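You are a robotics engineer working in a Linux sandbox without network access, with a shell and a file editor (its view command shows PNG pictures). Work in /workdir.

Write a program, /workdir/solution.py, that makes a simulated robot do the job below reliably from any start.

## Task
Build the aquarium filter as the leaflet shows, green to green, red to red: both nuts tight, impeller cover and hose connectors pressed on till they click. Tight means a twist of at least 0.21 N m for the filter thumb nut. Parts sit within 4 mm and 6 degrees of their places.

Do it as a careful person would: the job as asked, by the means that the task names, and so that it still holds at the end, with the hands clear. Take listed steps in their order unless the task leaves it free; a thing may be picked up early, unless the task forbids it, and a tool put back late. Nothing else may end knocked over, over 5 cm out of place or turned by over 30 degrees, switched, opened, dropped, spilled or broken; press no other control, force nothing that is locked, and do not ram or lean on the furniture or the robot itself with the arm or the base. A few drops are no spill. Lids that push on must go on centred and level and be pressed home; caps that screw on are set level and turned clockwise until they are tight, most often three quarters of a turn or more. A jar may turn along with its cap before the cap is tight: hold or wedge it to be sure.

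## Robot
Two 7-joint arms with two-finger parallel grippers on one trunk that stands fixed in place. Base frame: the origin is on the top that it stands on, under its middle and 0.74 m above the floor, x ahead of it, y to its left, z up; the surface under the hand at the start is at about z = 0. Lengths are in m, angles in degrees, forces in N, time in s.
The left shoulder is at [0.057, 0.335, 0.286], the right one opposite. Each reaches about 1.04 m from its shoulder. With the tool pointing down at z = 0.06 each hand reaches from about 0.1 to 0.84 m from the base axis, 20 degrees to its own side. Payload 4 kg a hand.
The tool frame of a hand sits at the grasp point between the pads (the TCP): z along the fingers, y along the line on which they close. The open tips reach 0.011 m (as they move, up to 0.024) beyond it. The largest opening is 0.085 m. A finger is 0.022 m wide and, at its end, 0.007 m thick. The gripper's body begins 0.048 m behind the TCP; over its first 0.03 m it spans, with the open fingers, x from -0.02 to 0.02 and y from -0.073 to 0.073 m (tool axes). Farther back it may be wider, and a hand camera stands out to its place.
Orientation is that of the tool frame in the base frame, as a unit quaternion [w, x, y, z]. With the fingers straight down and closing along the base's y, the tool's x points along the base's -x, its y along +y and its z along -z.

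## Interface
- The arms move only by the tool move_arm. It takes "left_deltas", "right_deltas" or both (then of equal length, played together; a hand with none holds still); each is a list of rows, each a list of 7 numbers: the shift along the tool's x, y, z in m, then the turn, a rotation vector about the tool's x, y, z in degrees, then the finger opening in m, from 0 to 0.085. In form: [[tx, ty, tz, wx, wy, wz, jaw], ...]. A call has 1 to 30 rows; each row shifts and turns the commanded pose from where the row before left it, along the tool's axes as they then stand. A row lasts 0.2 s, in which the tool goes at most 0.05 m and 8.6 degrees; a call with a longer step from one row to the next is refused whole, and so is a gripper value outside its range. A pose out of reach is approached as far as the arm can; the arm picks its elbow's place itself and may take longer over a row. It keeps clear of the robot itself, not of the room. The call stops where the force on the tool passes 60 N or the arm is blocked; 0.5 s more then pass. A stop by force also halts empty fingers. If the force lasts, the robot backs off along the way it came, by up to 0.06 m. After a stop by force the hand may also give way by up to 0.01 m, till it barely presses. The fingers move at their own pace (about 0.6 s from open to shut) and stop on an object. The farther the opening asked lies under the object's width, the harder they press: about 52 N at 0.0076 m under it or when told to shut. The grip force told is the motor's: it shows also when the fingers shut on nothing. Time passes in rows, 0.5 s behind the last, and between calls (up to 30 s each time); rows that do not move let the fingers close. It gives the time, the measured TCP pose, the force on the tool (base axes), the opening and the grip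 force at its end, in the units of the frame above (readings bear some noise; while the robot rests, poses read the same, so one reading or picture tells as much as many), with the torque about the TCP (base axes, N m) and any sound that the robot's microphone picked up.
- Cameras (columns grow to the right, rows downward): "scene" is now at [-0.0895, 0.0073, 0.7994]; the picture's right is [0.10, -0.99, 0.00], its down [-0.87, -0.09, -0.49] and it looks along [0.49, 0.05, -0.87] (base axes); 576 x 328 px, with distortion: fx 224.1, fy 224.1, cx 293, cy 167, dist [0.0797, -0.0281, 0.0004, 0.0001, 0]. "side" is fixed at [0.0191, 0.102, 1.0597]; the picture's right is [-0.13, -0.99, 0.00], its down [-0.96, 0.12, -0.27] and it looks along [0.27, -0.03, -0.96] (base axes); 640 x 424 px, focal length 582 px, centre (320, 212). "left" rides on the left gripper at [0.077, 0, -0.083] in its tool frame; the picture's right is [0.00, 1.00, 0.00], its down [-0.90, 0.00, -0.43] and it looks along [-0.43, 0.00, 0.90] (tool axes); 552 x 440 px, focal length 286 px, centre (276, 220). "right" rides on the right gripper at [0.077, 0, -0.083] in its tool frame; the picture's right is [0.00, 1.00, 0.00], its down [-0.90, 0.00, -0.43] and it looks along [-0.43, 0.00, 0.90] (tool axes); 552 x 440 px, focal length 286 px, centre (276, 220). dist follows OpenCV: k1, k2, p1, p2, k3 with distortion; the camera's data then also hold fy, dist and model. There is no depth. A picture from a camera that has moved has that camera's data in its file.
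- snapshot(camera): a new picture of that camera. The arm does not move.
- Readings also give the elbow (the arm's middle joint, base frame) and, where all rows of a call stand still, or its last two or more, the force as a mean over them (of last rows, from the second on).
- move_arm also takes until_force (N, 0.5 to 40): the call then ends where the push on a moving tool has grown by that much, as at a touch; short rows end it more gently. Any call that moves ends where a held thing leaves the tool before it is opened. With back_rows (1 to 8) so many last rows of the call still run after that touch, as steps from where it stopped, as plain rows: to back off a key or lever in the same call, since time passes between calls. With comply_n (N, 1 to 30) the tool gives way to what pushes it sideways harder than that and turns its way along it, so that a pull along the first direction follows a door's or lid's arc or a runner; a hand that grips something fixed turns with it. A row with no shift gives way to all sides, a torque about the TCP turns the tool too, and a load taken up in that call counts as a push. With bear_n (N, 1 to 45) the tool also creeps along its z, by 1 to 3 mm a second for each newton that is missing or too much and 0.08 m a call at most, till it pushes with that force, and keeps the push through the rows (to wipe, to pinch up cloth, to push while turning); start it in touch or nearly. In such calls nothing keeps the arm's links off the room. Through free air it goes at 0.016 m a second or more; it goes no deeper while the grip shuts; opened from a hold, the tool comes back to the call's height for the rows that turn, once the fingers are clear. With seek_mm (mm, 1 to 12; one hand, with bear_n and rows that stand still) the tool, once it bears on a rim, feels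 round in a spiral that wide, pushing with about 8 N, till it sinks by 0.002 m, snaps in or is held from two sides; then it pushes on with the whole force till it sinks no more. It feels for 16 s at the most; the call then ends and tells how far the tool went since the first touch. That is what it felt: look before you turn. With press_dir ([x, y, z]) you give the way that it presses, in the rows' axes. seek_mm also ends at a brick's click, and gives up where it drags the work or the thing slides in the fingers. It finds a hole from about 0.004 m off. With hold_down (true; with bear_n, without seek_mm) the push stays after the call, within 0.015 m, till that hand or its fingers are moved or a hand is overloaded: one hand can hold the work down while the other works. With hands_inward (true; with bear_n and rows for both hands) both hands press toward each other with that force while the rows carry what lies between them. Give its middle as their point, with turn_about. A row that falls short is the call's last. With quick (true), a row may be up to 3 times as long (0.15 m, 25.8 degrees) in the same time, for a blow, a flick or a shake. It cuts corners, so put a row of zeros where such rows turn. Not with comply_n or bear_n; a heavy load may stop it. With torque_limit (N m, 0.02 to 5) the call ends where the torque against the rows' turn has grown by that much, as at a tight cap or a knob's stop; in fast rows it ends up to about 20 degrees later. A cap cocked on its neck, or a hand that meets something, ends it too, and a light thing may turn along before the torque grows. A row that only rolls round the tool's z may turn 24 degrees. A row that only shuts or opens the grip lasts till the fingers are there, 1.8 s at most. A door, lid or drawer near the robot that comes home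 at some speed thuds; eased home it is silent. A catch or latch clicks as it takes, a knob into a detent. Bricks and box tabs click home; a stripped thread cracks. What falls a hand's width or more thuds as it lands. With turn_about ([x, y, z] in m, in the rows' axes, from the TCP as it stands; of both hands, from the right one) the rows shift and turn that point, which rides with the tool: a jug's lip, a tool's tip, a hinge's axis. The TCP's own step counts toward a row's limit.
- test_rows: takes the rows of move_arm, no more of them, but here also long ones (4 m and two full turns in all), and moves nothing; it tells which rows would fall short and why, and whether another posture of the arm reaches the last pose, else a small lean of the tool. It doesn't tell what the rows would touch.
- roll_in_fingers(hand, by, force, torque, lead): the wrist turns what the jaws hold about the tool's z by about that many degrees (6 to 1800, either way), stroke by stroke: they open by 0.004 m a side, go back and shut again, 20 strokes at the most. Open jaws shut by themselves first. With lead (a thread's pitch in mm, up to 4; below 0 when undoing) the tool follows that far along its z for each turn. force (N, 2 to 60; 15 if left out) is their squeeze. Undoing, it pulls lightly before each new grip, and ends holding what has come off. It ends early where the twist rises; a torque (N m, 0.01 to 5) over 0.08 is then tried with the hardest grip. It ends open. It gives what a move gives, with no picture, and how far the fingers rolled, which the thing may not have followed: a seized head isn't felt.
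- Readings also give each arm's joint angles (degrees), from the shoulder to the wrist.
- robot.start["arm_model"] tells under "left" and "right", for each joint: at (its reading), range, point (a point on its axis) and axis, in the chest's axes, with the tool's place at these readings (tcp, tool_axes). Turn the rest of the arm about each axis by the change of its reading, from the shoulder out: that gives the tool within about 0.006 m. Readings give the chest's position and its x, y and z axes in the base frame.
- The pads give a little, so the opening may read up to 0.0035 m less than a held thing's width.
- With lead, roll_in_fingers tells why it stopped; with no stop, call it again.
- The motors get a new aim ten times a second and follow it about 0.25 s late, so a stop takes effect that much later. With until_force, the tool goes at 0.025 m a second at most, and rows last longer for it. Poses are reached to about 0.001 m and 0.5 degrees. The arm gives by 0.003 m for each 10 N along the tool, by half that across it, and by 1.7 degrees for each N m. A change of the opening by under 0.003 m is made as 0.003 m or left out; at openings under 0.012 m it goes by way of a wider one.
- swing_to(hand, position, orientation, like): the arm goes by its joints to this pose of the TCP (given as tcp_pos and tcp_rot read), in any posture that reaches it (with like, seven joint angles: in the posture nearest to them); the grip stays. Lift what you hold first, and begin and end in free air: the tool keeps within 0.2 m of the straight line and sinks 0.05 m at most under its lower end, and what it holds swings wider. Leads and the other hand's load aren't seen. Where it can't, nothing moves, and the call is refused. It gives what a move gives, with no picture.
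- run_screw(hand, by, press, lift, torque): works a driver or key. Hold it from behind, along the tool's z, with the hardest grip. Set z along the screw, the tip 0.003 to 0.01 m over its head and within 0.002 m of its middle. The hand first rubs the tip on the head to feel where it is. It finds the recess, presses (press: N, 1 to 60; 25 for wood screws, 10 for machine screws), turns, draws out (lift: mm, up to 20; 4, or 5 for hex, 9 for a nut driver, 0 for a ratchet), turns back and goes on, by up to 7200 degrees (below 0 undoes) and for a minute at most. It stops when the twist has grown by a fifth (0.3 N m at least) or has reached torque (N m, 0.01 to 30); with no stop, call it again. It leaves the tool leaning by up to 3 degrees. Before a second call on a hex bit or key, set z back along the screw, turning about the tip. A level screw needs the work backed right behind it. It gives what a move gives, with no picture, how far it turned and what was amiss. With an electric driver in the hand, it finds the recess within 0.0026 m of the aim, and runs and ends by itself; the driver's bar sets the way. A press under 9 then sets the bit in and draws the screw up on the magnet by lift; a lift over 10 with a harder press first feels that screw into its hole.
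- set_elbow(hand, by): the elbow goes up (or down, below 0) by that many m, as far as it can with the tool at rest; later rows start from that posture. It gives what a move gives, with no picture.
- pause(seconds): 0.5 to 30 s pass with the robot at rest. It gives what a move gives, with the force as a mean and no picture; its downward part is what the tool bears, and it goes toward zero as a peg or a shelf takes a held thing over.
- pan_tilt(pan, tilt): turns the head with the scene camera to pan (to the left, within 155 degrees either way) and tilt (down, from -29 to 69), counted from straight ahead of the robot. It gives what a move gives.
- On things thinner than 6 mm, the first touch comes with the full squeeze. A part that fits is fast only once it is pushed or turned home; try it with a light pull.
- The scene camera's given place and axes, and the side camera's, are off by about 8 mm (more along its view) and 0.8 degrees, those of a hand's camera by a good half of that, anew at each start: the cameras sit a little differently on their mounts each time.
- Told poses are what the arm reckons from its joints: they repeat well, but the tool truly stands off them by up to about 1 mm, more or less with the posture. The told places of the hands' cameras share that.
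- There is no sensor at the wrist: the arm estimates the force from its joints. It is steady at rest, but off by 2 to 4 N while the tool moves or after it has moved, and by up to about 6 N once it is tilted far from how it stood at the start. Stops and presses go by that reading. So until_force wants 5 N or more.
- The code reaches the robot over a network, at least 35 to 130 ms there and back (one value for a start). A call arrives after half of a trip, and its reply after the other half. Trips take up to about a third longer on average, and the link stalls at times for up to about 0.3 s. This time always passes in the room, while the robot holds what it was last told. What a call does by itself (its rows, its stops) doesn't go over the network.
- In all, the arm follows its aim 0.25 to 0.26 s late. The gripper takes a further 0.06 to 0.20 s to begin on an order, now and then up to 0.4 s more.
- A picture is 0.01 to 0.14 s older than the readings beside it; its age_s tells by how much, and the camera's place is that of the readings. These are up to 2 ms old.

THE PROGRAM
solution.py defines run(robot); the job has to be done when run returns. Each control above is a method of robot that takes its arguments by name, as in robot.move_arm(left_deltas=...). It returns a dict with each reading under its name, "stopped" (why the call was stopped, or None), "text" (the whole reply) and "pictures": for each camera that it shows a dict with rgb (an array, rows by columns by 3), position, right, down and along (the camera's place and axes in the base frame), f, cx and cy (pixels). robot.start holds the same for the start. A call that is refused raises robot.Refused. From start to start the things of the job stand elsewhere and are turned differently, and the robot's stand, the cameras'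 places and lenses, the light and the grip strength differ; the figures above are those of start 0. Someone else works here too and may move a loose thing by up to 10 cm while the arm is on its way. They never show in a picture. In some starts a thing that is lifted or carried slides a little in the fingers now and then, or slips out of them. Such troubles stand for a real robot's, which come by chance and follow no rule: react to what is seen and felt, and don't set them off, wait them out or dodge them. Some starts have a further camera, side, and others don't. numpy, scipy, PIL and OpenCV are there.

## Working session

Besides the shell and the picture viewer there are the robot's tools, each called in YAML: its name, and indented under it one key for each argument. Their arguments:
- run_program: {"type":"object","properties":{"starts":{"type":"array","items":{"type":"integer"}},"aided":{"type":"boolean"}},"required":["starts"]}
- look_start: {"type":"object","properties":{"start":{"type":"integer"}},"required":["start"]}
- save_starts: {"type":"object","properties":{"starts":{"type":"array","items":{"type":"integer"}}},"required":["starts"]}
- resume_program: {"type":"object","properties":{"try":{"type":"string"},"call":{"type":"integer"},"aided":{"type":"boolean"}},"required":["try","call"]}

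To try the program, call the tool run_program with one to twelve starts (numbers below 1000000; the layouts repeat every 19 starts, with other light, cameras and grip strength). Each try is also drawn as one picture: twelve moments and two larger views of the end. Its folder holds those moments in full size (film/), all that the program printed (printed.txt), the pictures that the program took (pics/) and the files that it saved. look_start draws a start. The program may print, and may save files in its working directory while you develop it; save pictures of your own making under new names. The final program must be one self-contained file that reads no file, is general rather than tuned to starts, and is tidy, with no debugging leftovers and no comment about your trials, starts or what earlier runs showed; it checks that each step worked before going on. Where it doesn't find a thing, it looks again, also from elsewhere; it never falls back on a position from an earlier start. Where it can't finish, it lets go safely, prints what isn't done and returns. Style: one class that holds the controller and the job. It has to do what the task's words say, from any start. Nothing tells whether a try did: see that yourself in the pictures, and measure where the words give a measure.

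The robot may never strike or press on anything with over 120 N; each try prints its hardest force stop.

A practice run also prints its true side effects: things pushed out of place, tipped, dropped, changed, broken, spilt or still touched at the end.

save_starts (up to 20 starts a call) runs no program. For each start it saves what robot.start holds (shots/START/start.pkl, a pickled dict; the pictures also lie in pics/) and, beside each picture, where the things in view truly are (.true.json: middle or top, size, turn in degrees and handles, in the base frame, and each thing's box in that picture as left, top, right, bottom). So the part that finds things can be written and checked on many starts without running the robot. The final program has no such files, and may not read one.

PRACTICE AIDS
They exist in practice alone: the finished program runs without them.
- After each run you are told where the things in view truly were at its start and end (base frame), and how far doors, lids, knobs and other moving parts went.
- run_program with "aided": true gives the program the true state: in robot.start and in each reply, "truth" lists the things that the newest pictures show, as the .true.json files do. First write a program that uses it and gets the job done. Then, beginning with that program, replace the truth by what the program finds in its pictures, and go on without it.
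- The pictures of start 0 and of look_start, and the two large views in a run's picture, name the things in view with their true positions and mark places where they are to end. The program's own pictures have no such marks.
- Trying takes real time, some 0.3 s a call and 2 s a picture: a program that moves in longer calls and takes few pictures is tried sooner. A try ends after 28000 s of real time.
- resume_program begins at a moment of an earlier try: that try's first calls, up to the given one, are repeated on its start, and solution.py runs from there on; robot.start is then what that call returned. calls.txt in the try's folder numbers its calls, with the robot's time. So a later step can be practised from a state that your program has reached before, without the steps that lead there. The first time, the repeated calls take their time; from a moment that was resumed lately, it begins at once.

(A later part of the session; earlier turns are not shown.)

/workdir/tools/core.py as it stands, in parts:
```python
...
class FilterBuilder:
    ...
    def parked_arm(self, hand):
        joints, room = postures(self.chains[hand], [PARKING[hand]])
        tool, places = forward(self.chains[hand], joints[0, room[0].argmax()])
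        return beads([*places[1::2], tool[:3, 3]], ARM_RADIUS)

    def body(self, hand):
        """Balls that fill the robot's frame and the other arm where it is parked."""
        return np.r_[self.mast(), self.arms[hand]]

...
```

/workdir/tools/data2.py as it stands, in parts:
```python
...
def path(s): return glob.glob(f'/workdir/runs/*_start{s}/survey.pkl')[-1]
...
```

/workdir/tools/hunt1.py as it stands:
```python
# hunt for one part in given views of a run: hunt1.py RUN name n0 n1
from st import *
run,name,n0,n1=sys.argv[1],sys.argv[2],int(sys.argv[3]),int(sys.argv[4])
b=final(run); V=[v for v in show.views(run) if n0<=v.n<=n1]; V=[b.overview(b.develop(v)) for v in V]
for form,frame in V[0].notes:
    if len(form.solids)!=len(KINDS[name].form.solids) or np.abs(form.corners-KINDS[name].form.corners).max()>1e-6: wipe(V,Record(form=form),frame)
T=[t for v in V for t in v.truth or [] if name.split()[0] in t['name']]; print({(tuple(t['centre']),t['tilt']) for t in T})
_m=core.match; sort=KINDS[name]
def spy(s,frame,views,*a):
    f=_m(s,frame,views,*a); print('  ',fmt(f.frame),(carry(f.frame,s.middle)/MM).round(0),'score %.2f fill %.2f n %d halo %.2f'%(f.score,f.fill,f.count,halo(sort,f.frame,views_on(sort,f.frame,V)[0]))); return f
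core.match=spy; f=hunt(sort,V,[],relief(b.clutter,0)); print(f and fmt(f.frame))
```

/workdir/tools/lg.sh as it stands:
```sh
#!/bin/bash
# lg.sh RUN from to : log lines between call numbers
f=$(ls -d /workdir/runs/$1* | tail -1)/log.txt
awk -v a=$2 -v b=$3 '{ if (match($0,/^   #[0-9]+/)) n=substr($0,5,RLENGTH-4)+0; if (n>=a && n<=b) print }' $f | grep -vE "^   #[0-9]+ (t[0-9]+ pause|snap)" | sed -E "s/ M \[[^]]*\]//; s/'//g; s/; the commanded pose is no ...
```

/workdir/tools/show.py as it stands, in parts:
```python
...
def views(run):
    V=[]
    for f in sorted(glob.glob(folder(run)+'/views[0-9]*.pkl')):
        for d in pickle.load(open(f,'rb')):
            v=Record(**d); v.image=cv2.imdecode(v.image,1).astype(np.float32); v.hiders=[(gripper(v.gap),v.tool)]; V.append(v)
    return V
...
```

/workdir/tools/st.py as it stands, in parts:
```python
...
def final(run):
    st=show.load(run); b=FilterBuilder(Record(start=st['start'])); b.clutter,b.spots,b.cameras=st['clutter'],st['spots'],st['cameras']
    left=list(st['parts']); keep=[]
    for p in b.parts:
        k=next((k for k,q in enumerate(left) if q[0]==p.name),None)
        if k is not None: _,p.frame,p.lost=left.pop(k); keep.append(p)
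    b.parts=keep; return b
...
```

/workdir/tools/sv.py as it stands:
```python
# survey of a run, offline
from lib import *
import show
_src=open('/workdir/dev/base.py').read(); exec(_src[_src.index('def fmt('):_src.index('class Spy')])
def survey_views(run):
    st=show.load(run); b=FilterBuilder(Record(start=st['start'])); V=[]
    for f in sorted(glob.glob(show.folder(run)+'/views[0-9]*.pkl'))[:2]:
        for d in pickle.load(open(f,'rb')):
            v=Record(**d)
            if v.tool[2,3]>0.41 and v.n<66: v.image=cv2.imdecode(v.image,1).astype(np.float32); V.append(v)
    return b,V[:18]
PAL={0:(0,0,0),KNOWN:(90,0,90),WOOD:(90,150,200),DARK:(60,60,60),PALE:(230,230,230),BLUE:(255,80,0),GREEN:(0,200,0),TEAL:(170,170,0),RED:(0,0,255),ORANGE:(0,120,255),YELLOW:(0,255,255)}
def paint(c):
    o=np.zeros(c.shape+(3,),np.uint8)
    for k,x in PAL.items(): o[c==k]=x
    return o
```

View /workdir/view/a.png

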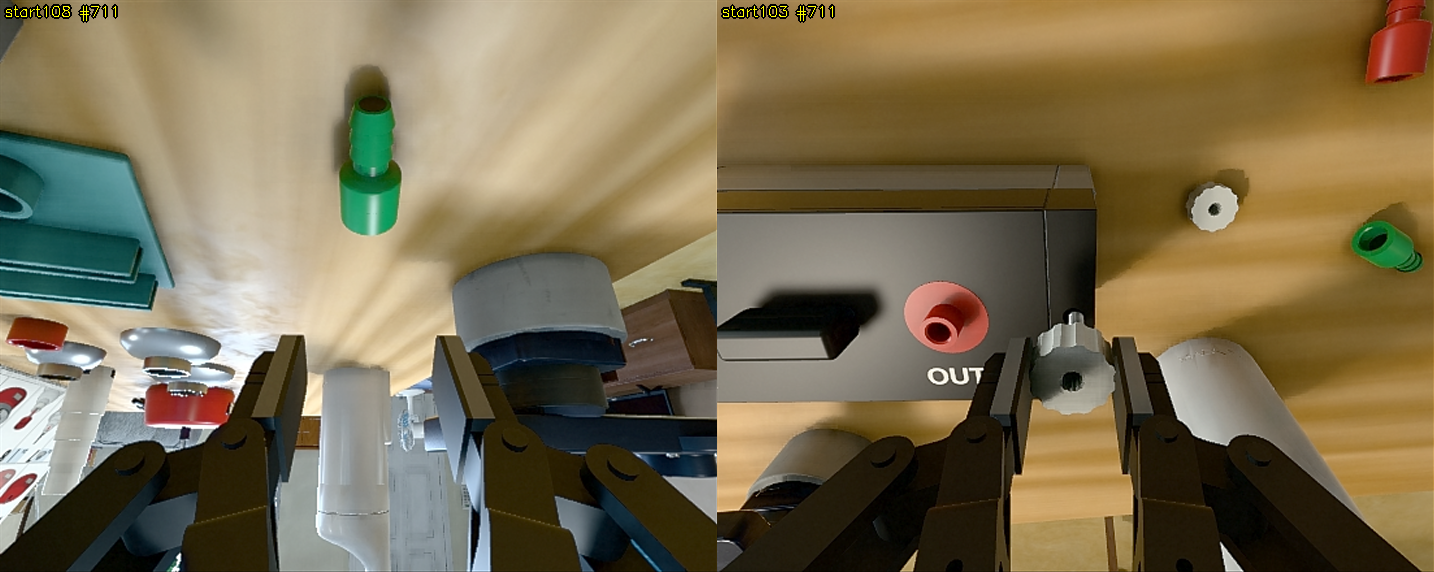

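```bash
cd /workdir/tools && cat > /tmp/t2.py <<'EOF'
import sys; sys.path.insert(0,'/workdir/tools')
from st import *
for run,ns in (('021_start103',(711,731)),('021_start108',(71,711))):
  b=final(run); V=show.views(run); print((b.parked_arm('right')[::6,:3]*1e3).round().astype(int).tolist())
  for n in ns:
    v=min(V,key=lambda v:abs(v.n-n)); A=v.body[abs(v.body[:,3]-.05)<1e-6]; k=np.linalg.norm(np.diff(A[:,:3],axis=0),axis=1).argmax()+1
    print(run,v.n,'L',(A[:k:7,:3]*1e3).round().astype(int).tolist(),(A[k-1,:3]*1e3).round()); print('     R',(A[k::6,:3]*1e3).round().astype(int).tolist(), (cdist(A[:k,:3],A[k:,:3]).min()*1e3).round())
EOF
python3 /tmp/t2.py; cd ..; tools/lg.sh 021_start103 375 425 170 | grep -vE "test r|REFUSED"; tools/lg.sh 021_start103 375 425 250 | grep -E "test r" | sed -E 's/row [0-9, ]+\(/(/' | cut -c1-150 | head -8
```

```text
[[65, -331, 286], [63, -356, 398], [60, -381, 510], [57, -406, 622], [61, -441, 699], [97, -553, 711], [132, -664, 723], [150, -720, 691], [150, -720, 575], [150, -720, 459]]
021_start103 711 L [[65, 333, 286], [120, 247, 373], [165, 172, 447], [212, 83, 536], [220, -14, 538], [209, -141, 499], [204, -241, 467]] [ 204. -241.  467.]
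     R [[55, -331, 286], [56, -355, 398], [58, -375, 492], [66, -398, 604], [74, -417, 697], [102, -527, 709], [126, -618, 719], [150, -720, 730]] 193.0
021_start103 729 L [[65, 330, 286], [63, 249, 393], [58, 179, 484], [48, 97, 589], [81, 6, 621], [144, -110, 625], [197, -202, 629]] [ 197. -202.  629.]
     R [[55, -331, 286], [57, -355, 398], [58, -375, 492], [67, -398, 604], [74, -417, 697], [103, -527, 709], [127, -618, 719], [150, -720, 730]] 237.0
[[65, -331, 286], [63, -356, 398], [60, -381, 510], [57, -405, 622], [61, -441, 699], [97, -552, 711], [132, -664, 723], [150, -720, 691], [150, -720, 575], [150, -720, 459]]
021_start108 71 L [[65, 331, 286], [92, 232, 372], [112, 146, 446], [131, 46, 532], [150, -56, 574], [175, -182, 605], [198, -283, 630]] [ 198. -283.  630.]
     R [[55, -331, 286], [56, -355, 398], [57, -375, 492], [66, -397, 604], [72, -416, 698], [102, -525, 709], [126, -616, 719], [150, -719, 730]] 177.0
021_start108 711 L [[65, 331, 286], [93, 217, 350], [114, 118, 404], [134, 2, 468], [148, -97, 449], [163, -212, 385], [178, -303, 333]] [ 178. -303.  333.]
     R [[55, -331, 286], [56, -355, 398], [58, -375, 492], [66, -397, 604], [73, -415, 698], [102, -524, 709], [126, -616, 719], [150, -718, 729]] 129.0
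   #375 t932 move_arm r {until_force: 12, rows: 2, sum: [-37.2, -1.1, 25.3, -0.0, -0.0, -0.0], jaw: 62.0} -> [152.6, -344.1, 47.9] F [0.2, 0.7, 4.4] gap 62.4 0N   
track cover score 0.88 fill 0.99 n 133 (-0.04 -0.09 0.74 | -0.00 -0.01 0.00) [141.1 -343.9 0.7 yaw 0.0 tilt 0.0] ERR 1.1 0.1 0.2 tilt 0/0 flip -0.42
   #378 t934 move_arm r {rows: 1, sum: [-2.4, -0.1, 1.8, 0.0, -0.0, 0.0], jaw: 62.0} -> [152.5, -344.0, 45.2] F [0.3, 0.2, 5.0] gap 62.4 0N   
   #379 t936 move_arm r {until_force: 8, rows: 6, sum: [-18.0, -0.0, 12.6, 0.0, 0.0, 0.0], jaw: 62.0} -> [152.6, -344.1, 22.9] F [-1.1, 0.6, 0.9] gap 62.4 0N   
   #380 t937 move_arm r {rows: 1, sum: [0.0, 0.0, 0.0, 0.0, 0.0, 0.0], jaw: 40.0} -> [152.6, -344.2, 23.0] F [-1.1, 0.7, 1.0] gap 44.4 17N   
   #381 t938 move_arm r {rows: 3, sum: [24.6, 0.0, -17.2, 0.0, 0.0, 0.0], jaw: 40.0} -> [152.6, -343.9, 53.6] F [-0.6, 1.2, 1.7] gap 44.4 16N   
load cover score 0.85 fill 0.99 n 127 tries 1 change (0.88 0.08 -0.61 | 0.01 -0.47 0.04) ERR 0.8 0.5 0.3 tilt 0/0
set down [100.0 -170.0 0.0 yaw 180.0 tilt 0.0]
convey False cpu 0.1
   #384 t941 move_arm r {rows: 5, sum: [120.2, 0.0, -84.2, 0.0, 0.0, 0.0], jaw: 40.0} -> [152.5, -344.0, 199.4] F [-1.3, 1.4, 1.4] gap 44.4 17N   
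   #388 t942 move_arm r {rows: 2, sum: [32.8, 0.0, -22.9, 0.0, 0.0, 0.0], jaw: 40.0} -> [152.8, -343.4, 240.3] F [-0.9, -0.5, 2.1] gap 44.4 17N   
   #392 t944 move_arm r {rows: 2, sum: [32.8, 0.0, -22.9, 0.0, 0.0, 0.0], jaw: 40.0} -> [153.0, -343.6, 279.5] F [0.9, -0.7, 0.8] gap 44.4 17N   
   #393 t944 move_arm r {rows: 2, sum: [32.8, 0.0, -22.9, 0.0, 0.0, 0.0], jaw: 40.0} -> [152.9, -343.8, 320.0] F [0.7, -0.4, 0.7] gap 44.4 17N   
   #394 t946 move_arm r {rows: 2, sum: [32.8, 0.0, -22.9, 0.0, 0.0, 0.0], jaw: 40.0} -> [153.0, -343.8, 359.6] F [-0.8, 0.4, -0.8] gap 44.4 17N   
vault False LOADED
vault False LOADED
convey False cpu 0.1
convey False cpu 0.1
vault False LOADED
vault False LOADED
SETBACK #420 the right hand finds no way
set down [280.0 -290.0 0.0 yaw -90.0 tilt 0.0]
   #423 t957 move_arm r {rows: 25, sum: [-238.1, 104.7, 91.4, -74.0, 0.3, 51.2], jaw: 40.0} -> [281.5, -301.4, 112.5] F [-2.8, -0.6, -1.6] gap 44.4 16N   
convey True cpu 0.1
   #424 t959 move_arm r {until_force: 12, rows: 2, sum: [-41.4, -0.0, 28.5, -0.0, 0.0, 0.0], jaw: 40.0} -> [280.9, -301.4, 61.4] F [-1.7, 1.0, 1.2] gap 44.4 17N   
   #395 test r 10 right hand would fall short: (row 9: joint 6, 7 at its end (1 is at the shoulder); short by 0.063 m and 0.0 degrees; no clear postur
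   #396 test r 14 right hand would fall short: (row 13: joint 6 at its end (1 is at the shoulder); short by 0.067 m and 0.0 degrees; no clear posture 
   #397 test r 14 right hand would fall short: (row 13: joint 6, 7 at its end (1 is at the shoulder); short by 0.066 m and 0.0 degrees; no clear postu
   #398 test r 10 right hand would fall short: (row 9: joint 6, 7 at its end (1 is at the shoulder); short by 0.066 m and 0.0 degrees; no clear postur
   #399 test r 14 right hand would fall short: (row 13: joint 6, 7 at its end (1 is at the shoulder); short by 0.066 m and 1.0 degrees; no clear postu
   #400 test r 14 right hand would fall short: (row 13: joint 6, 7 at its end (1 is at the shoulder); short by 0.067 m and 0.0 degrees; no clear postu
   #401 test r 20 right hand would fall short: (row 19: joint 6, 7 at its end (1 is at the shoulder); short by 0.06 m and 2.0 degrees; no clear postur
   #402 test r 20 right hand would fall short: (row 19: joint 6, 7 at its end (1 is at the shoulder); short by 0.07 m and 0.0 degrees; no clear postur
```

```bash
cd /workdir; grep -E "^(=====|SETBACK|pick|set down|stock|   TRUTH)" runs/021_start108/log.txt | cut -c1-150 | sed -n '3,16p;/red connector #/,$p' | head -50; echo; grep -E "^(=====|SETBACK|pick|set down|stock|   TRUTH|load|track)|pan_tilt" runs/021_start99/log.txt | cut -c1-170 | sed -n '4,/===== cover/p' | grep -vE "^(load|track)" 
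```

```text
===== make_room #58
===== clear_round_case #58
pick green connector left lean 0 fits False cost 6.4 cpu 49
SETBACK #65 the hand fell short
stock 1s
pick green connector left lean 0 fits False cost 9.1 cpu 58
SETBACK #134 the left hand finds no way
stock 0s
pick green connector left lean 0 fits False cost 10.4 cpu 69
set down [130.3 -86.8 18.7 yaw 89.3 tilt 104.4]
   TRUTH #190 green hose connector now [0.136, -0.107, 0.011] -37.0 101 was [0.177, -0.321, 0.011]
stock 3s green connector [132.1 -82.9 15.8 yaw 101.4 tilt 100.3];
stock 2s green connector [131.9 -82.9 15.8 yaw 101.5 tilt 100.3];
===== impeller #217
===== red connector #646
pick red connector right lean 60 fits False cost 11.5 cpu 130
set down [280.0 -500.0 0.0 yaw -120.0 tilt 0.0]
   TRUTH #671 red hose connector now [0.28, -0.5, 0.024] -129.0 0 was [0.15, -0.252, 0.011]
pick red connector right lean 0 fits True cost 2.8 cpu 131
   TRUTH #704 red hose connector now [0.285, -0.307, 0.13] -68.0 0 was [0.28, -0.5, 0.024]
===== green connector #706
pick green connector left lean 60 fits False cost 7.4 cpu 135
SETBACK #713 the hand fell short
stock 0s
pick green connector left lean 100 fits False cost 1.2 cpu 137
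set down [150.4 -128.2 15.8 yaw -150.0 tilt 101.0]
   TRUTH #750 green hose connector now [0.129, -0.141, 0.011] -111.0 101 was [0.136, -0.107, 0.011]
pick green connector left lean 40 fits False cost 3.1 cpu 138
set down [100.0 -140.0 0.0 yaw -150.0 tilt 0.0]
   TRUTH #780 green hose connector now [0.098, -0.142, 0.024] 25.0 0 was [0.129, -0.141, 0.011]
pick green connector left lean 0 fits True cost 1.2 cpu 139
   TRUTH #816 green hose connector now [0.284, -0.192, 0.131] 56.0 4 was [0.098, -0.142, 0.024]

===== clear_round_case #58
===== impeller #58
pick impeller right lean 20 fits False cost 3.5 cpu 52
set down [119.2 121.6 12.6 yaw -138.1 tilt 77.0]
   TRUTH #79 filter impeller now [0.104, 0.131, 0.012] -142.0 76 was [0.298, 0.055, 0.012]
stock 1s impeller [123.4 122.3 12.6 yaw -139.2 tilt 77.2];
pick impeller right lean 0 fits False cost 1.2 cpu 56
set down [149.2 61.2 13.9 yaw -134.9 tilt 79.2]
   TRUTH #111 filter impeller now [0.127, 0.068, 0.012] -141.0 76 was [0.104, 0.131, 0.012]
stock 1s impeller [147.6 59.0 13.9 yaw -137.4 tilt 78.2];
   #127 t350 pan_tilt r {'pan': -68.20387768691636, 'tilt': 60} -> [106.8, 60.9, 319.7] F [2.2, -0.2, 1.3] M [0.13, 0.34, -0.17] gap 85.1 0N   
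pick impeller right lean 20 fits False cost 1.2 cpu 60
   TRUTH #137 filter impeller now [0.136, 0.057, 0.013] -121.0 77 was [0.127, 0.068, 0.012]
set down [149.7 -87.8 14.2 yaw -131.4 tilt 79.8]
   TRUTH #144 filter impeller now [0.137, -0.102, 0.012] -120.0 76 was [0.136, 0.057, 0.013]
stock 4s impeller [158.0 -103.5 7.3 yaw -121.4 tilt 76.5];
pick impeller left lean 0 fits False cost 1.7 cpu 69
set down [119.0 -101.3 12.4 yaw -89.2 tilt 76.2]
   TRUTH #176 filter impeller now [0.099, -0.111, 0.012] -91.0 76 was [0.137, -0.102, 0.012]
stock 1s impeller [118.4 -102.7 12.4 yaw -89.9 tilt 76.4];
   #192 t527 pan_tilt l {'pan': 49.06219997774822, 'tilt': 59.9} -> [97.8, -137.2, 319.9] F [-0.3, 0.9, -0.8] M [-0.07, -0.12, -0.04] gap 84.7 0N   
pick impeller left lean 0 fits False cost 1.3 cpu 74
set down [132.5 0.9 13.5 yaw -27.9 tilt 78.4]
   TRUTH #208 filter impeller now [0.129, -0.02, 0.012] -32.0 76 was [0.099, -0.111, 0.012]
stock 1s impeller [131.9 1.2 13.5 yaw -27.5 tilt 78.3];
SETBACK #223 the impeller cannot be taken so that it goes in
stock 1s
   #243 t653 pan_tilt l {'pan': -80.0, 'tilt': 59.9} -> [153.4, -77.7, 319.5] F [-2.7, -2.5, -0.2] M [0.38, -0.44, -0.12] gap 85.1 0N   
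pick impeller left lean 20 fits False cost 1.2 cpu 80
set down [103.9 211.0 15.9 yaw -23.9 tilt 82.8]
   TRUTH #260 filter impeller now [0.098, 0.191, 0.012] -26.0 76 was [0.129, -0.02, 0.012]
stock 0s impeller [99.0 212.4 15.9 yaw -19.1 tilt 80.5];
pick impeller right lean 20 fits False cost 1.9 cpu 83
set down [190.2 300.9 11.3 yaw -36.3 tilt 76.6]
   TRUTH #293 filter impeller now [0.188, 0.274, 0.012] -5.0 76 was [0.098, 0.191, 0.012]
stock 0s impeller [185.8 295.5 11.3 yaw -105.8 tilt 77.4];
pick impeller right lean 75 fits False cost 1.8 cpu 87
set down [171.9 239.6 7.3 yaw 30.0 tilt 76.0]
   TRUTH #332 filter impeller now [0.19, 0.25, 0.012] 112.0 76 was [0.188, 0.274, 0.012]
pick impeller left lean 35 fits False cost 4.2 cpu 88
set down [370.0 220.0 0.0 yaw -120.0 tilt 0.0]
   TRUTH #359 filter impeller now [0.37, 0.22, 0.022] -60.0 0 was [0.19, 0.25, 0.012]
pick impeller left lean 0 fits True cost 1.9 cpu 89
   TRUTH #389 filter impeller now [0.27, -0.174, 0.054] -91.0 0 was [0.37, 0.22, 0.022]
===== cover #393
```

```bash
cd /workdir; grep -E "^(=====|SETBACK|pick|set down|stock|   TRUTH)|pan_tilt" runs/021_start97/log.txt | cut -c1-150 | sed -n '5,12p;/green connector #/,$p'; echo; grep -E "^(=====|SETBACK|pick|set down|stock|   TRUTH)|pan_tilt" runs/021_start103/log.txt | cut -c1-140 | sed -n '/= impeller/,/===== cover/p'; grep -h BAD runs/021*/log.txt | cut -c1-170 | head -30
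```

```text
===== impeller #58
pick impeller right lean 0 fits True cost 3.0 cpu 40
   TRUTH #64 filter impeller now [0.162, -0.06, 0.013] 119.0 77 was [0.227, -0.084, 0.022]
   TRUTH #65 filter impeller now [0.122, -0.08, 0.012] -20.0 76 was [0.162, -0.06, 0.013]
SETBACK #66 the impeller is not where it was
stock 4s impeller [119.9 -59.2 7.3 yaw -143.0 tilt 76.0];
   #82 t231 pan_tilt r {'pan': 63.72082945305334, 'tilt': 60} -> [189.7, -62.9, 319.9] F [-1.5, 0.2, -0.1] M [0.13, -0.16, -0.06] gap 85.1 0N   
pick impeller right lean 40 fits False cost 1.4 cpu 50
===== green connector #736
pick green connector right lean 120 fits False cost 3.2 cpu 109
set down [220.0 -433.6 15.8 yaw -90.0 tilt 101.0]
   TRUTH #757 green hose connector now [0.218, -0.407, 0.011] 130.0 101 was [0.186, -0.413, 0.011]
pick green connector left lean 60 fits False cost 2.0 cpu 110
set down [280.0 -440.0 0.0 yaw 60.0 tilt 0.0]
SETBACK #777 stopped in row 24 (left hand): the held thing left the tool; the commanded pose is now the measured one
   TRUTH #779 green hose connector now [0.257, -0.335, 0.011] 87.0 101 was [0.218, -0.407, 0.011]
stock 3s green connector [233.4 -337.7 15.8 yaw -172.1 tilt 100.8];
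stock 2s green connector [551.3 -477.9 0.0 yaw -0.0 tilt 0.0];
SETBACK #805 no hand can take the green connector
stock 3s
stock 2s green connector [233.4 -337.7 15.8 yaw -172.6 tilt 100.9];
pick green connector right lean 60 fits False cost 1.0 cpu 138
set down [310.0 -350.0 0.0 yaw 60.0 tilt 0.0]
   TRUTH #855 green hose connector now [0.31, -0.351, 0.024] 15.0 0 was [0.257, -0.335, 0.011]
pick green connector right lean 0 fits True cost 3.4 cpu 139
   TRUTH #893 green hose connector now [0.032, -0.737, 0.131] -101.0 6 was [0.31, -0.351, 0.024]

===== impeller #76
pick impeller left lean 0 fits True cost 1.2 cpu 49
SETBACK #92 stopped in row 5 (left hand): the held thing left the tool; the commanded pose is now the measured one
   TRUTH #94 filter impeller now [0.454, 0.029, 0.012] -115.0 76 was [0.402, 0.121, 0.022]
stock 4s impeller [471.9 18.8 7.3 yaw 97.8 tilt 76.9];
pick impeller left lean 0 fits False cost 3.6 cpu 61
set down [399.5 90.9 11.2 yaw -143.3 tilt 76.4]
   TRUTH #124 filter impeller now [0.396, 0.068, 0.012] 18.0 76 was [0.454, 0.029, 0.012]
stock 1s impeller [390.2 88.7 11.2 yaw -131.8 tilt 77.3];
pick impeller left lean 0 fits False cost 1.3 cpu 68
   TRUTH #149 filter impeller now [0.396, 0.075, 0.012] -3.0 76 was [0.396, 0.068, 0.012]
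set down [474.8 324.8 12.0 yaw 165.0 tilt 77.0]
   TRUTH #156 filter impeller now [0.467, 0.31, 0.012] -63.0 76 was [0.396, 0.075, 0.012]
stock 0s impeller [486.9 319.5 12.0 yaw 139.4 tilt 78.0];
pick impeller left lean 20 fits False cost 1.1 cpu 72
set down [532.1 267.4 13.5 yaw 170.0 tilt 79.7]
   TRUTH #188 filter impeller now [0.52, 0.244, 0.012] -31.0 76 was [0.467, 0.31, 0.012]
stock 0s impeller [532.2 262.1 13.5 yaw 171.3 tilt 79.6];
pick impeller left lean 0 fits False cost 1.1 cpu 77
set down [412.7 292.1 13.1 yaw -99.2 tilt 79.1]
   TRUTH #221 filter impeller now [0.431, 0.276, 0.012] 58.0 76 was [0.52, 0.244, 0.012]
stock 0s impeller [412.7 287.4 13.1 yaw -96.8 tilt 79.1];
pick impeller left lean 20 fits False cost 1.1 cpu 83
   TRUTH #246 filter impeller now [0.417, 0.28, 0.013] 42.0 80 was [0.431, 0.276, 0.012]
set down [113.4 206.4 13.6 yaw 165.7 tilt 80.3]
   TRUTH #255 filter impeller now [0.105, 0.209, 0.012] -52.0 76 was [0.417, 0.28, 0.013]
stock 4s impeller [119.2 223.6 7.3 yaw -122.8 tilt 75.9];
pick impeller right lean 55 fits False cost 3.0 cpu 90
set down [100.0 -140.0 0.0 yaw 180.0 tilt 0.0]
   TRUTH #310 filter impeller now [0.101, -0.141, 0.022] 60.0 0 was [0.105, 0.209, 0.012]
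pick impeller left lean 0 fits True cost 1.8 cpu 91
SETBACK #321 the impeller is not where it was
stock 1s impeller [99.8 -140.5 0.0 yaw 120.3 tilt 0.0];
pick impeller left lean 0 fits True cost 1.4 cpu 93
   TRUTH #364 filter impeller now [0.203, -0.204, 0.054] 143.0 0 was [0.101, -0.141, 0.022]
===== cover #368
track impeller score 0.75 fill 0.90 n 132 (0.06 0.59 -0.45 | -0.53 -0.12 -1.73) [390.6 89.2 10.9 yaw -134.0 tilt 77.4] ERR 0.2 0.9 3.6 tilt 77/76 BAD 
track impeller score 0.71 fill 0.90 n 131 (0.11 1.84 -0.67 | 0.11 -0.93 0.28) [533.9 261.6 12.6 yaw 173.8 tilt 78.7] ERR 2.0 0.2 4.8 tilt 79/76 BAD 
track impeller score 0.68 fill 0.83 n 173 (2.21 0.55 -0.39 | 0.75 0.62 -1.32) [533.7 261.7 11.2 yaw 170.8 tilt 79.1] ERR 1.5 0.4 3.2 tilt 79/76 BAD 
track impeller score 0.67 fill 0.92 n 162 (-1.08 4.24 -0.17 | 3.19 2.77 -0.46) [415.0 291.1 12.6 yaw -103.7 tilt 80.6] ERR 0.9 2.2 4.1 tilt 81/76 BAD 
track impeller score 0.64 fill 0.88 n 205 (0.79 1.33 0.19 | 1.56 0.56 0.60) [415.9 291.6 12.0 yaw -104.4 tilt 80.6] ERR 1.4 2.3 3.5 tilt 81/76 BAD 
load green connector score 0.55 fill 0.54 n 52 tries 2 change (1.39 -0.03 -3.37 | -0.00 0.08 -0.00) ERR -1.4 -1.0 3.6 tilt 102/102 BAD
load green connector score 0.64 fill 0.65 n 52 tries 1 change (-0.07 -0.07 0.00 | -0.00 0.60 -0.01) ERR 3.1 2.2 1.5 tilt 1/1 BAD
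track impeller score 0.10 fill 0.02 n 195 (-0.43 1.13 -0.11 | -0.00 -0.00 3.54) [226.8 -84.7 -0.1 yaw -153.8 tilt 0.0] ERR 105.8 -4.7 9.4 tilt 0/76 BAD 
track impeller score 0.67 fill 0.96 n 162 (-0.97 0.77 0.65 | -1.03 -1.27 -10.08) [116.2 122.9 10.6 yaw -29.1 tilt 76.7] ERR -1.2 1.1 3.6 tilt 77/76 BAD 
track impeller score 0.70 fill 0.99 n 154 (0.07 -1.14 -0.08 | 0.49 1.79 -0.85) [123.7 123.2 12.0 yaw -136.6 tilt 79.0] ERR 0.7 1.4 4.1 tilt 79/76 BAD 
track impeller score 0.68 fill 0.99 n 197 (1.04 -0.83 -0.26 | -0.75 0.62 0.61) [123.9 123.5 11.3 yaw -134.9 tilt 79.2] ERR 0.7 1.3 3.3 tilt 79/76 BAD 
track impeller score 0.67 fill 0.99 n 162 (-1.58 -3.50 0.18 | -0.76 1.72 7.18) [149.0 62.6 13.8 yaw -129.5 tilt 79.3] ERR 2.8 3.2 5.7 tilt 79/76 BAD 
track impeller score 0.62 fill 0.99 n 207 (1.33 -1.83 -0.39 | -1.93 1.53 -7.06) [149.4 63.3 11.8 yaw -131.4 tilt 79.7] ERR 2.7 3.1 3.6 tilt 80/76 BAD 
track impeller score 0.70 fill 0.94 n 157 (1.54 0.67 -0.00 | 1.34 1.06 0.12) [118.7 -104.0 11.4 yaw -87.9 tilt 77.9] ERR 0.5 -1.6 3.9 tilt 78/76 BAD 
track impeller score 0.67 fill 0.93 n 195 (1.71 -0.13 -0.23 | 1.18 -0.02 0.01) [118.9 -104.6 10.8 yaw -87.9 tilt 78.4] ERR 0.5 -1.9 3.1 tilt 78/76 BAD 
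track impeller score 0.63 fill 0.92 n 182 (2.31 0.56 0.70 | 2.41 1.11 -0.39) [133.4 -0.1 11.9 yaw -25.7 tilt 80.4] ERR 1.4 -1.0 3.5 tilt 80/76 BAD 
track impeller score 0.76 fill 0.99 n 192 (0.21 -0.47 -1.02 | -0.56 -0.12 1.18) [98.6 213.4 15.3 yaw -18.5 tilt 80.2] ERR 0.5 1.2 7.0 tilt 80/76 BAD 
track impeller score 0.68 fill 0.99 n 231 (0.21 -0.54 0.26 | -1.29 -3.34 -9.78) [98.3 213.0 15.5 yaw -36.3 tilt 76.6] ERR 0.1 1.1 8.5 tilt 77/76 BAD 
track impeller score 0.74 fill 0.94 n 136 (0.38 0.31 -0.35 | -2.15 0.16 -4.21) [186.0 295.8 10.8 yaw -120.4 tilt 77.8] ERR 1.6 1.1 3.3 tilt 78/76 BAD 
```

```bash
cd /workdir; tools/lg.sh 021_start103 300 322 200 | grep -E "^(load|track)"; tools/lg.sh 021_start97 780 805 150 | grep -E "swing|stock"; cd tools; python3 hunt1.py 021_start97 "green connector" 795 805; python3 show.py 021_start103 3 1 321 021_start97 -796 -799 -802 -805
```

```text
load impeller score 0.87 fill 0.88 n 203 tries 1 change (0.49 0.03 -0.80 | 0.06 -0.02 -0.20) ERR 0.2 0.3 0.9 tilt 0/1
track impeller score 0.83 fill 0.67 n 163 (-0.16 0.20 -0.06 | -0.00 -0.00 -0.26) [99.9 -140.2 -0.1 yaw 119.7 tilt 0.0] ERR -1.1 0.8 -0.6 tilt 0/0 
track impeller score 0.81 fill 0.45 n 204 (-0.12 0.09 0.17 | -0.00 0.00 0.07) [99.9 -140.4 0.2 yaw 119.8 tilt 0.0] ERR -1.1 0.6 -0.3 tilt 0/0 
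   #781 t1844 swing_to l {position: [0.202, -0.218, 0.32]} -> [201.5, -218.2, 320.3] F [0.7, 0.7, 1.1] gap 85.1 0N   
   #784 t1853 swing_to l {position: [0.15, 0.72, 0.42]} -> [149.4, 720.2, 420.6] F [0.5, 2.1, -0.5] gap 85.1 0N   
   #785 t1857 swing_to r {position: [0.309, -0.32, 0.32]} -> [308.6, -319.5, 319.5] F [-0.9, 0.2, 1.1] gap 85.1 0N   
   #788 t1868 swing_to r {position: [0.236, -0.362, 0.32]} -> [236.5, -361.7, 319.8] F [-2.2, -1.4, 1.8] gap 85.1 0N   
   #791 t1882 swing_to r {position: [0.252, -0.305, 0.32]} -> [252.2, -305.2, 319.7] F [-1.5, -0.7, 2.5] gap 85.1 0N   
stock 3s green connector [233.4 -337.7 15.8 yaw -172.1 tilt 100.8];
   #794 t1889 swing_to r {position: [0.227, -0.348, 0.2]} -> [227.3, -347.8, 200.2] F [-1.8, -0.1, 1.7] gap 85.1 0N   
   #797 t1901 swing_to r {position: [0.239, -0.327, 0.2]} -> [239.5, -327.0, 200.2] F [-0.8, -0.3, 1.7] gap 85.1 0N   
   #800 t1917 swing_to r {position: [0.244, -0.344, 0.2]} -> [243.5, -343.9, 199.6] F [-1.2, -0.2, 1.9] gap 85.1 0N   
   #803 t1924 swing_to r {position: [0.236, -0.333, 0.216]} -> [236.3, -333.3, 215.7] F [-0.9, 0.2, 0.6] gap 85.1 0N   
stock 2s green connector [551.3 -477.9 0.0 yaw -0.0 tilt 0.0];
{((0.257, -0.335, 0.011), 101)}
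   [233.2 -337.8 15.8 yaw -172.6 tilt 100.7] [ 257. -335.   11.] score 0.81 fill 0.99 n 282 halo 0.00
   [245.7 -338.3 0.0 yaw 0.0 tilt 0.0] [ 246. -338.   24.] score 0.39 fill 0.91 n 284 halo 0.17
   [279.4 -336.0 15.8 yaw 6.0 tilt 100.3] [ 256. -338.   11.] score 0.46 fill 0.77 n 264 halo 0.11
   [551.3 -477.9 0.0 yaw -0.0 tilt 0.0] [ 551. -478.   24.] score 0.89 fill 0.96 n 9 halo 0.00
   [507.7 -462.3 15.8 yaw 159.2 tilt 101.3] [ 530. -471.   11.] score 0.20 fill 0.52 n 38 halo 0.01
   [567.2 -482.7 15.8 yaw -21.6 tilt 99.7] [ 545. -474.   12.] score 0.43 fill 0.75 n 25 halo 0.00
   [492.4 -446.5 0.0 yaw -0.0 tilt 0.0] [ 492. -447.   24.] score 0.38 fill 0.16 n 64 halo 0.04
[551.3 -477.9 0.0 yaw -0.0 tilt 0.0]
```

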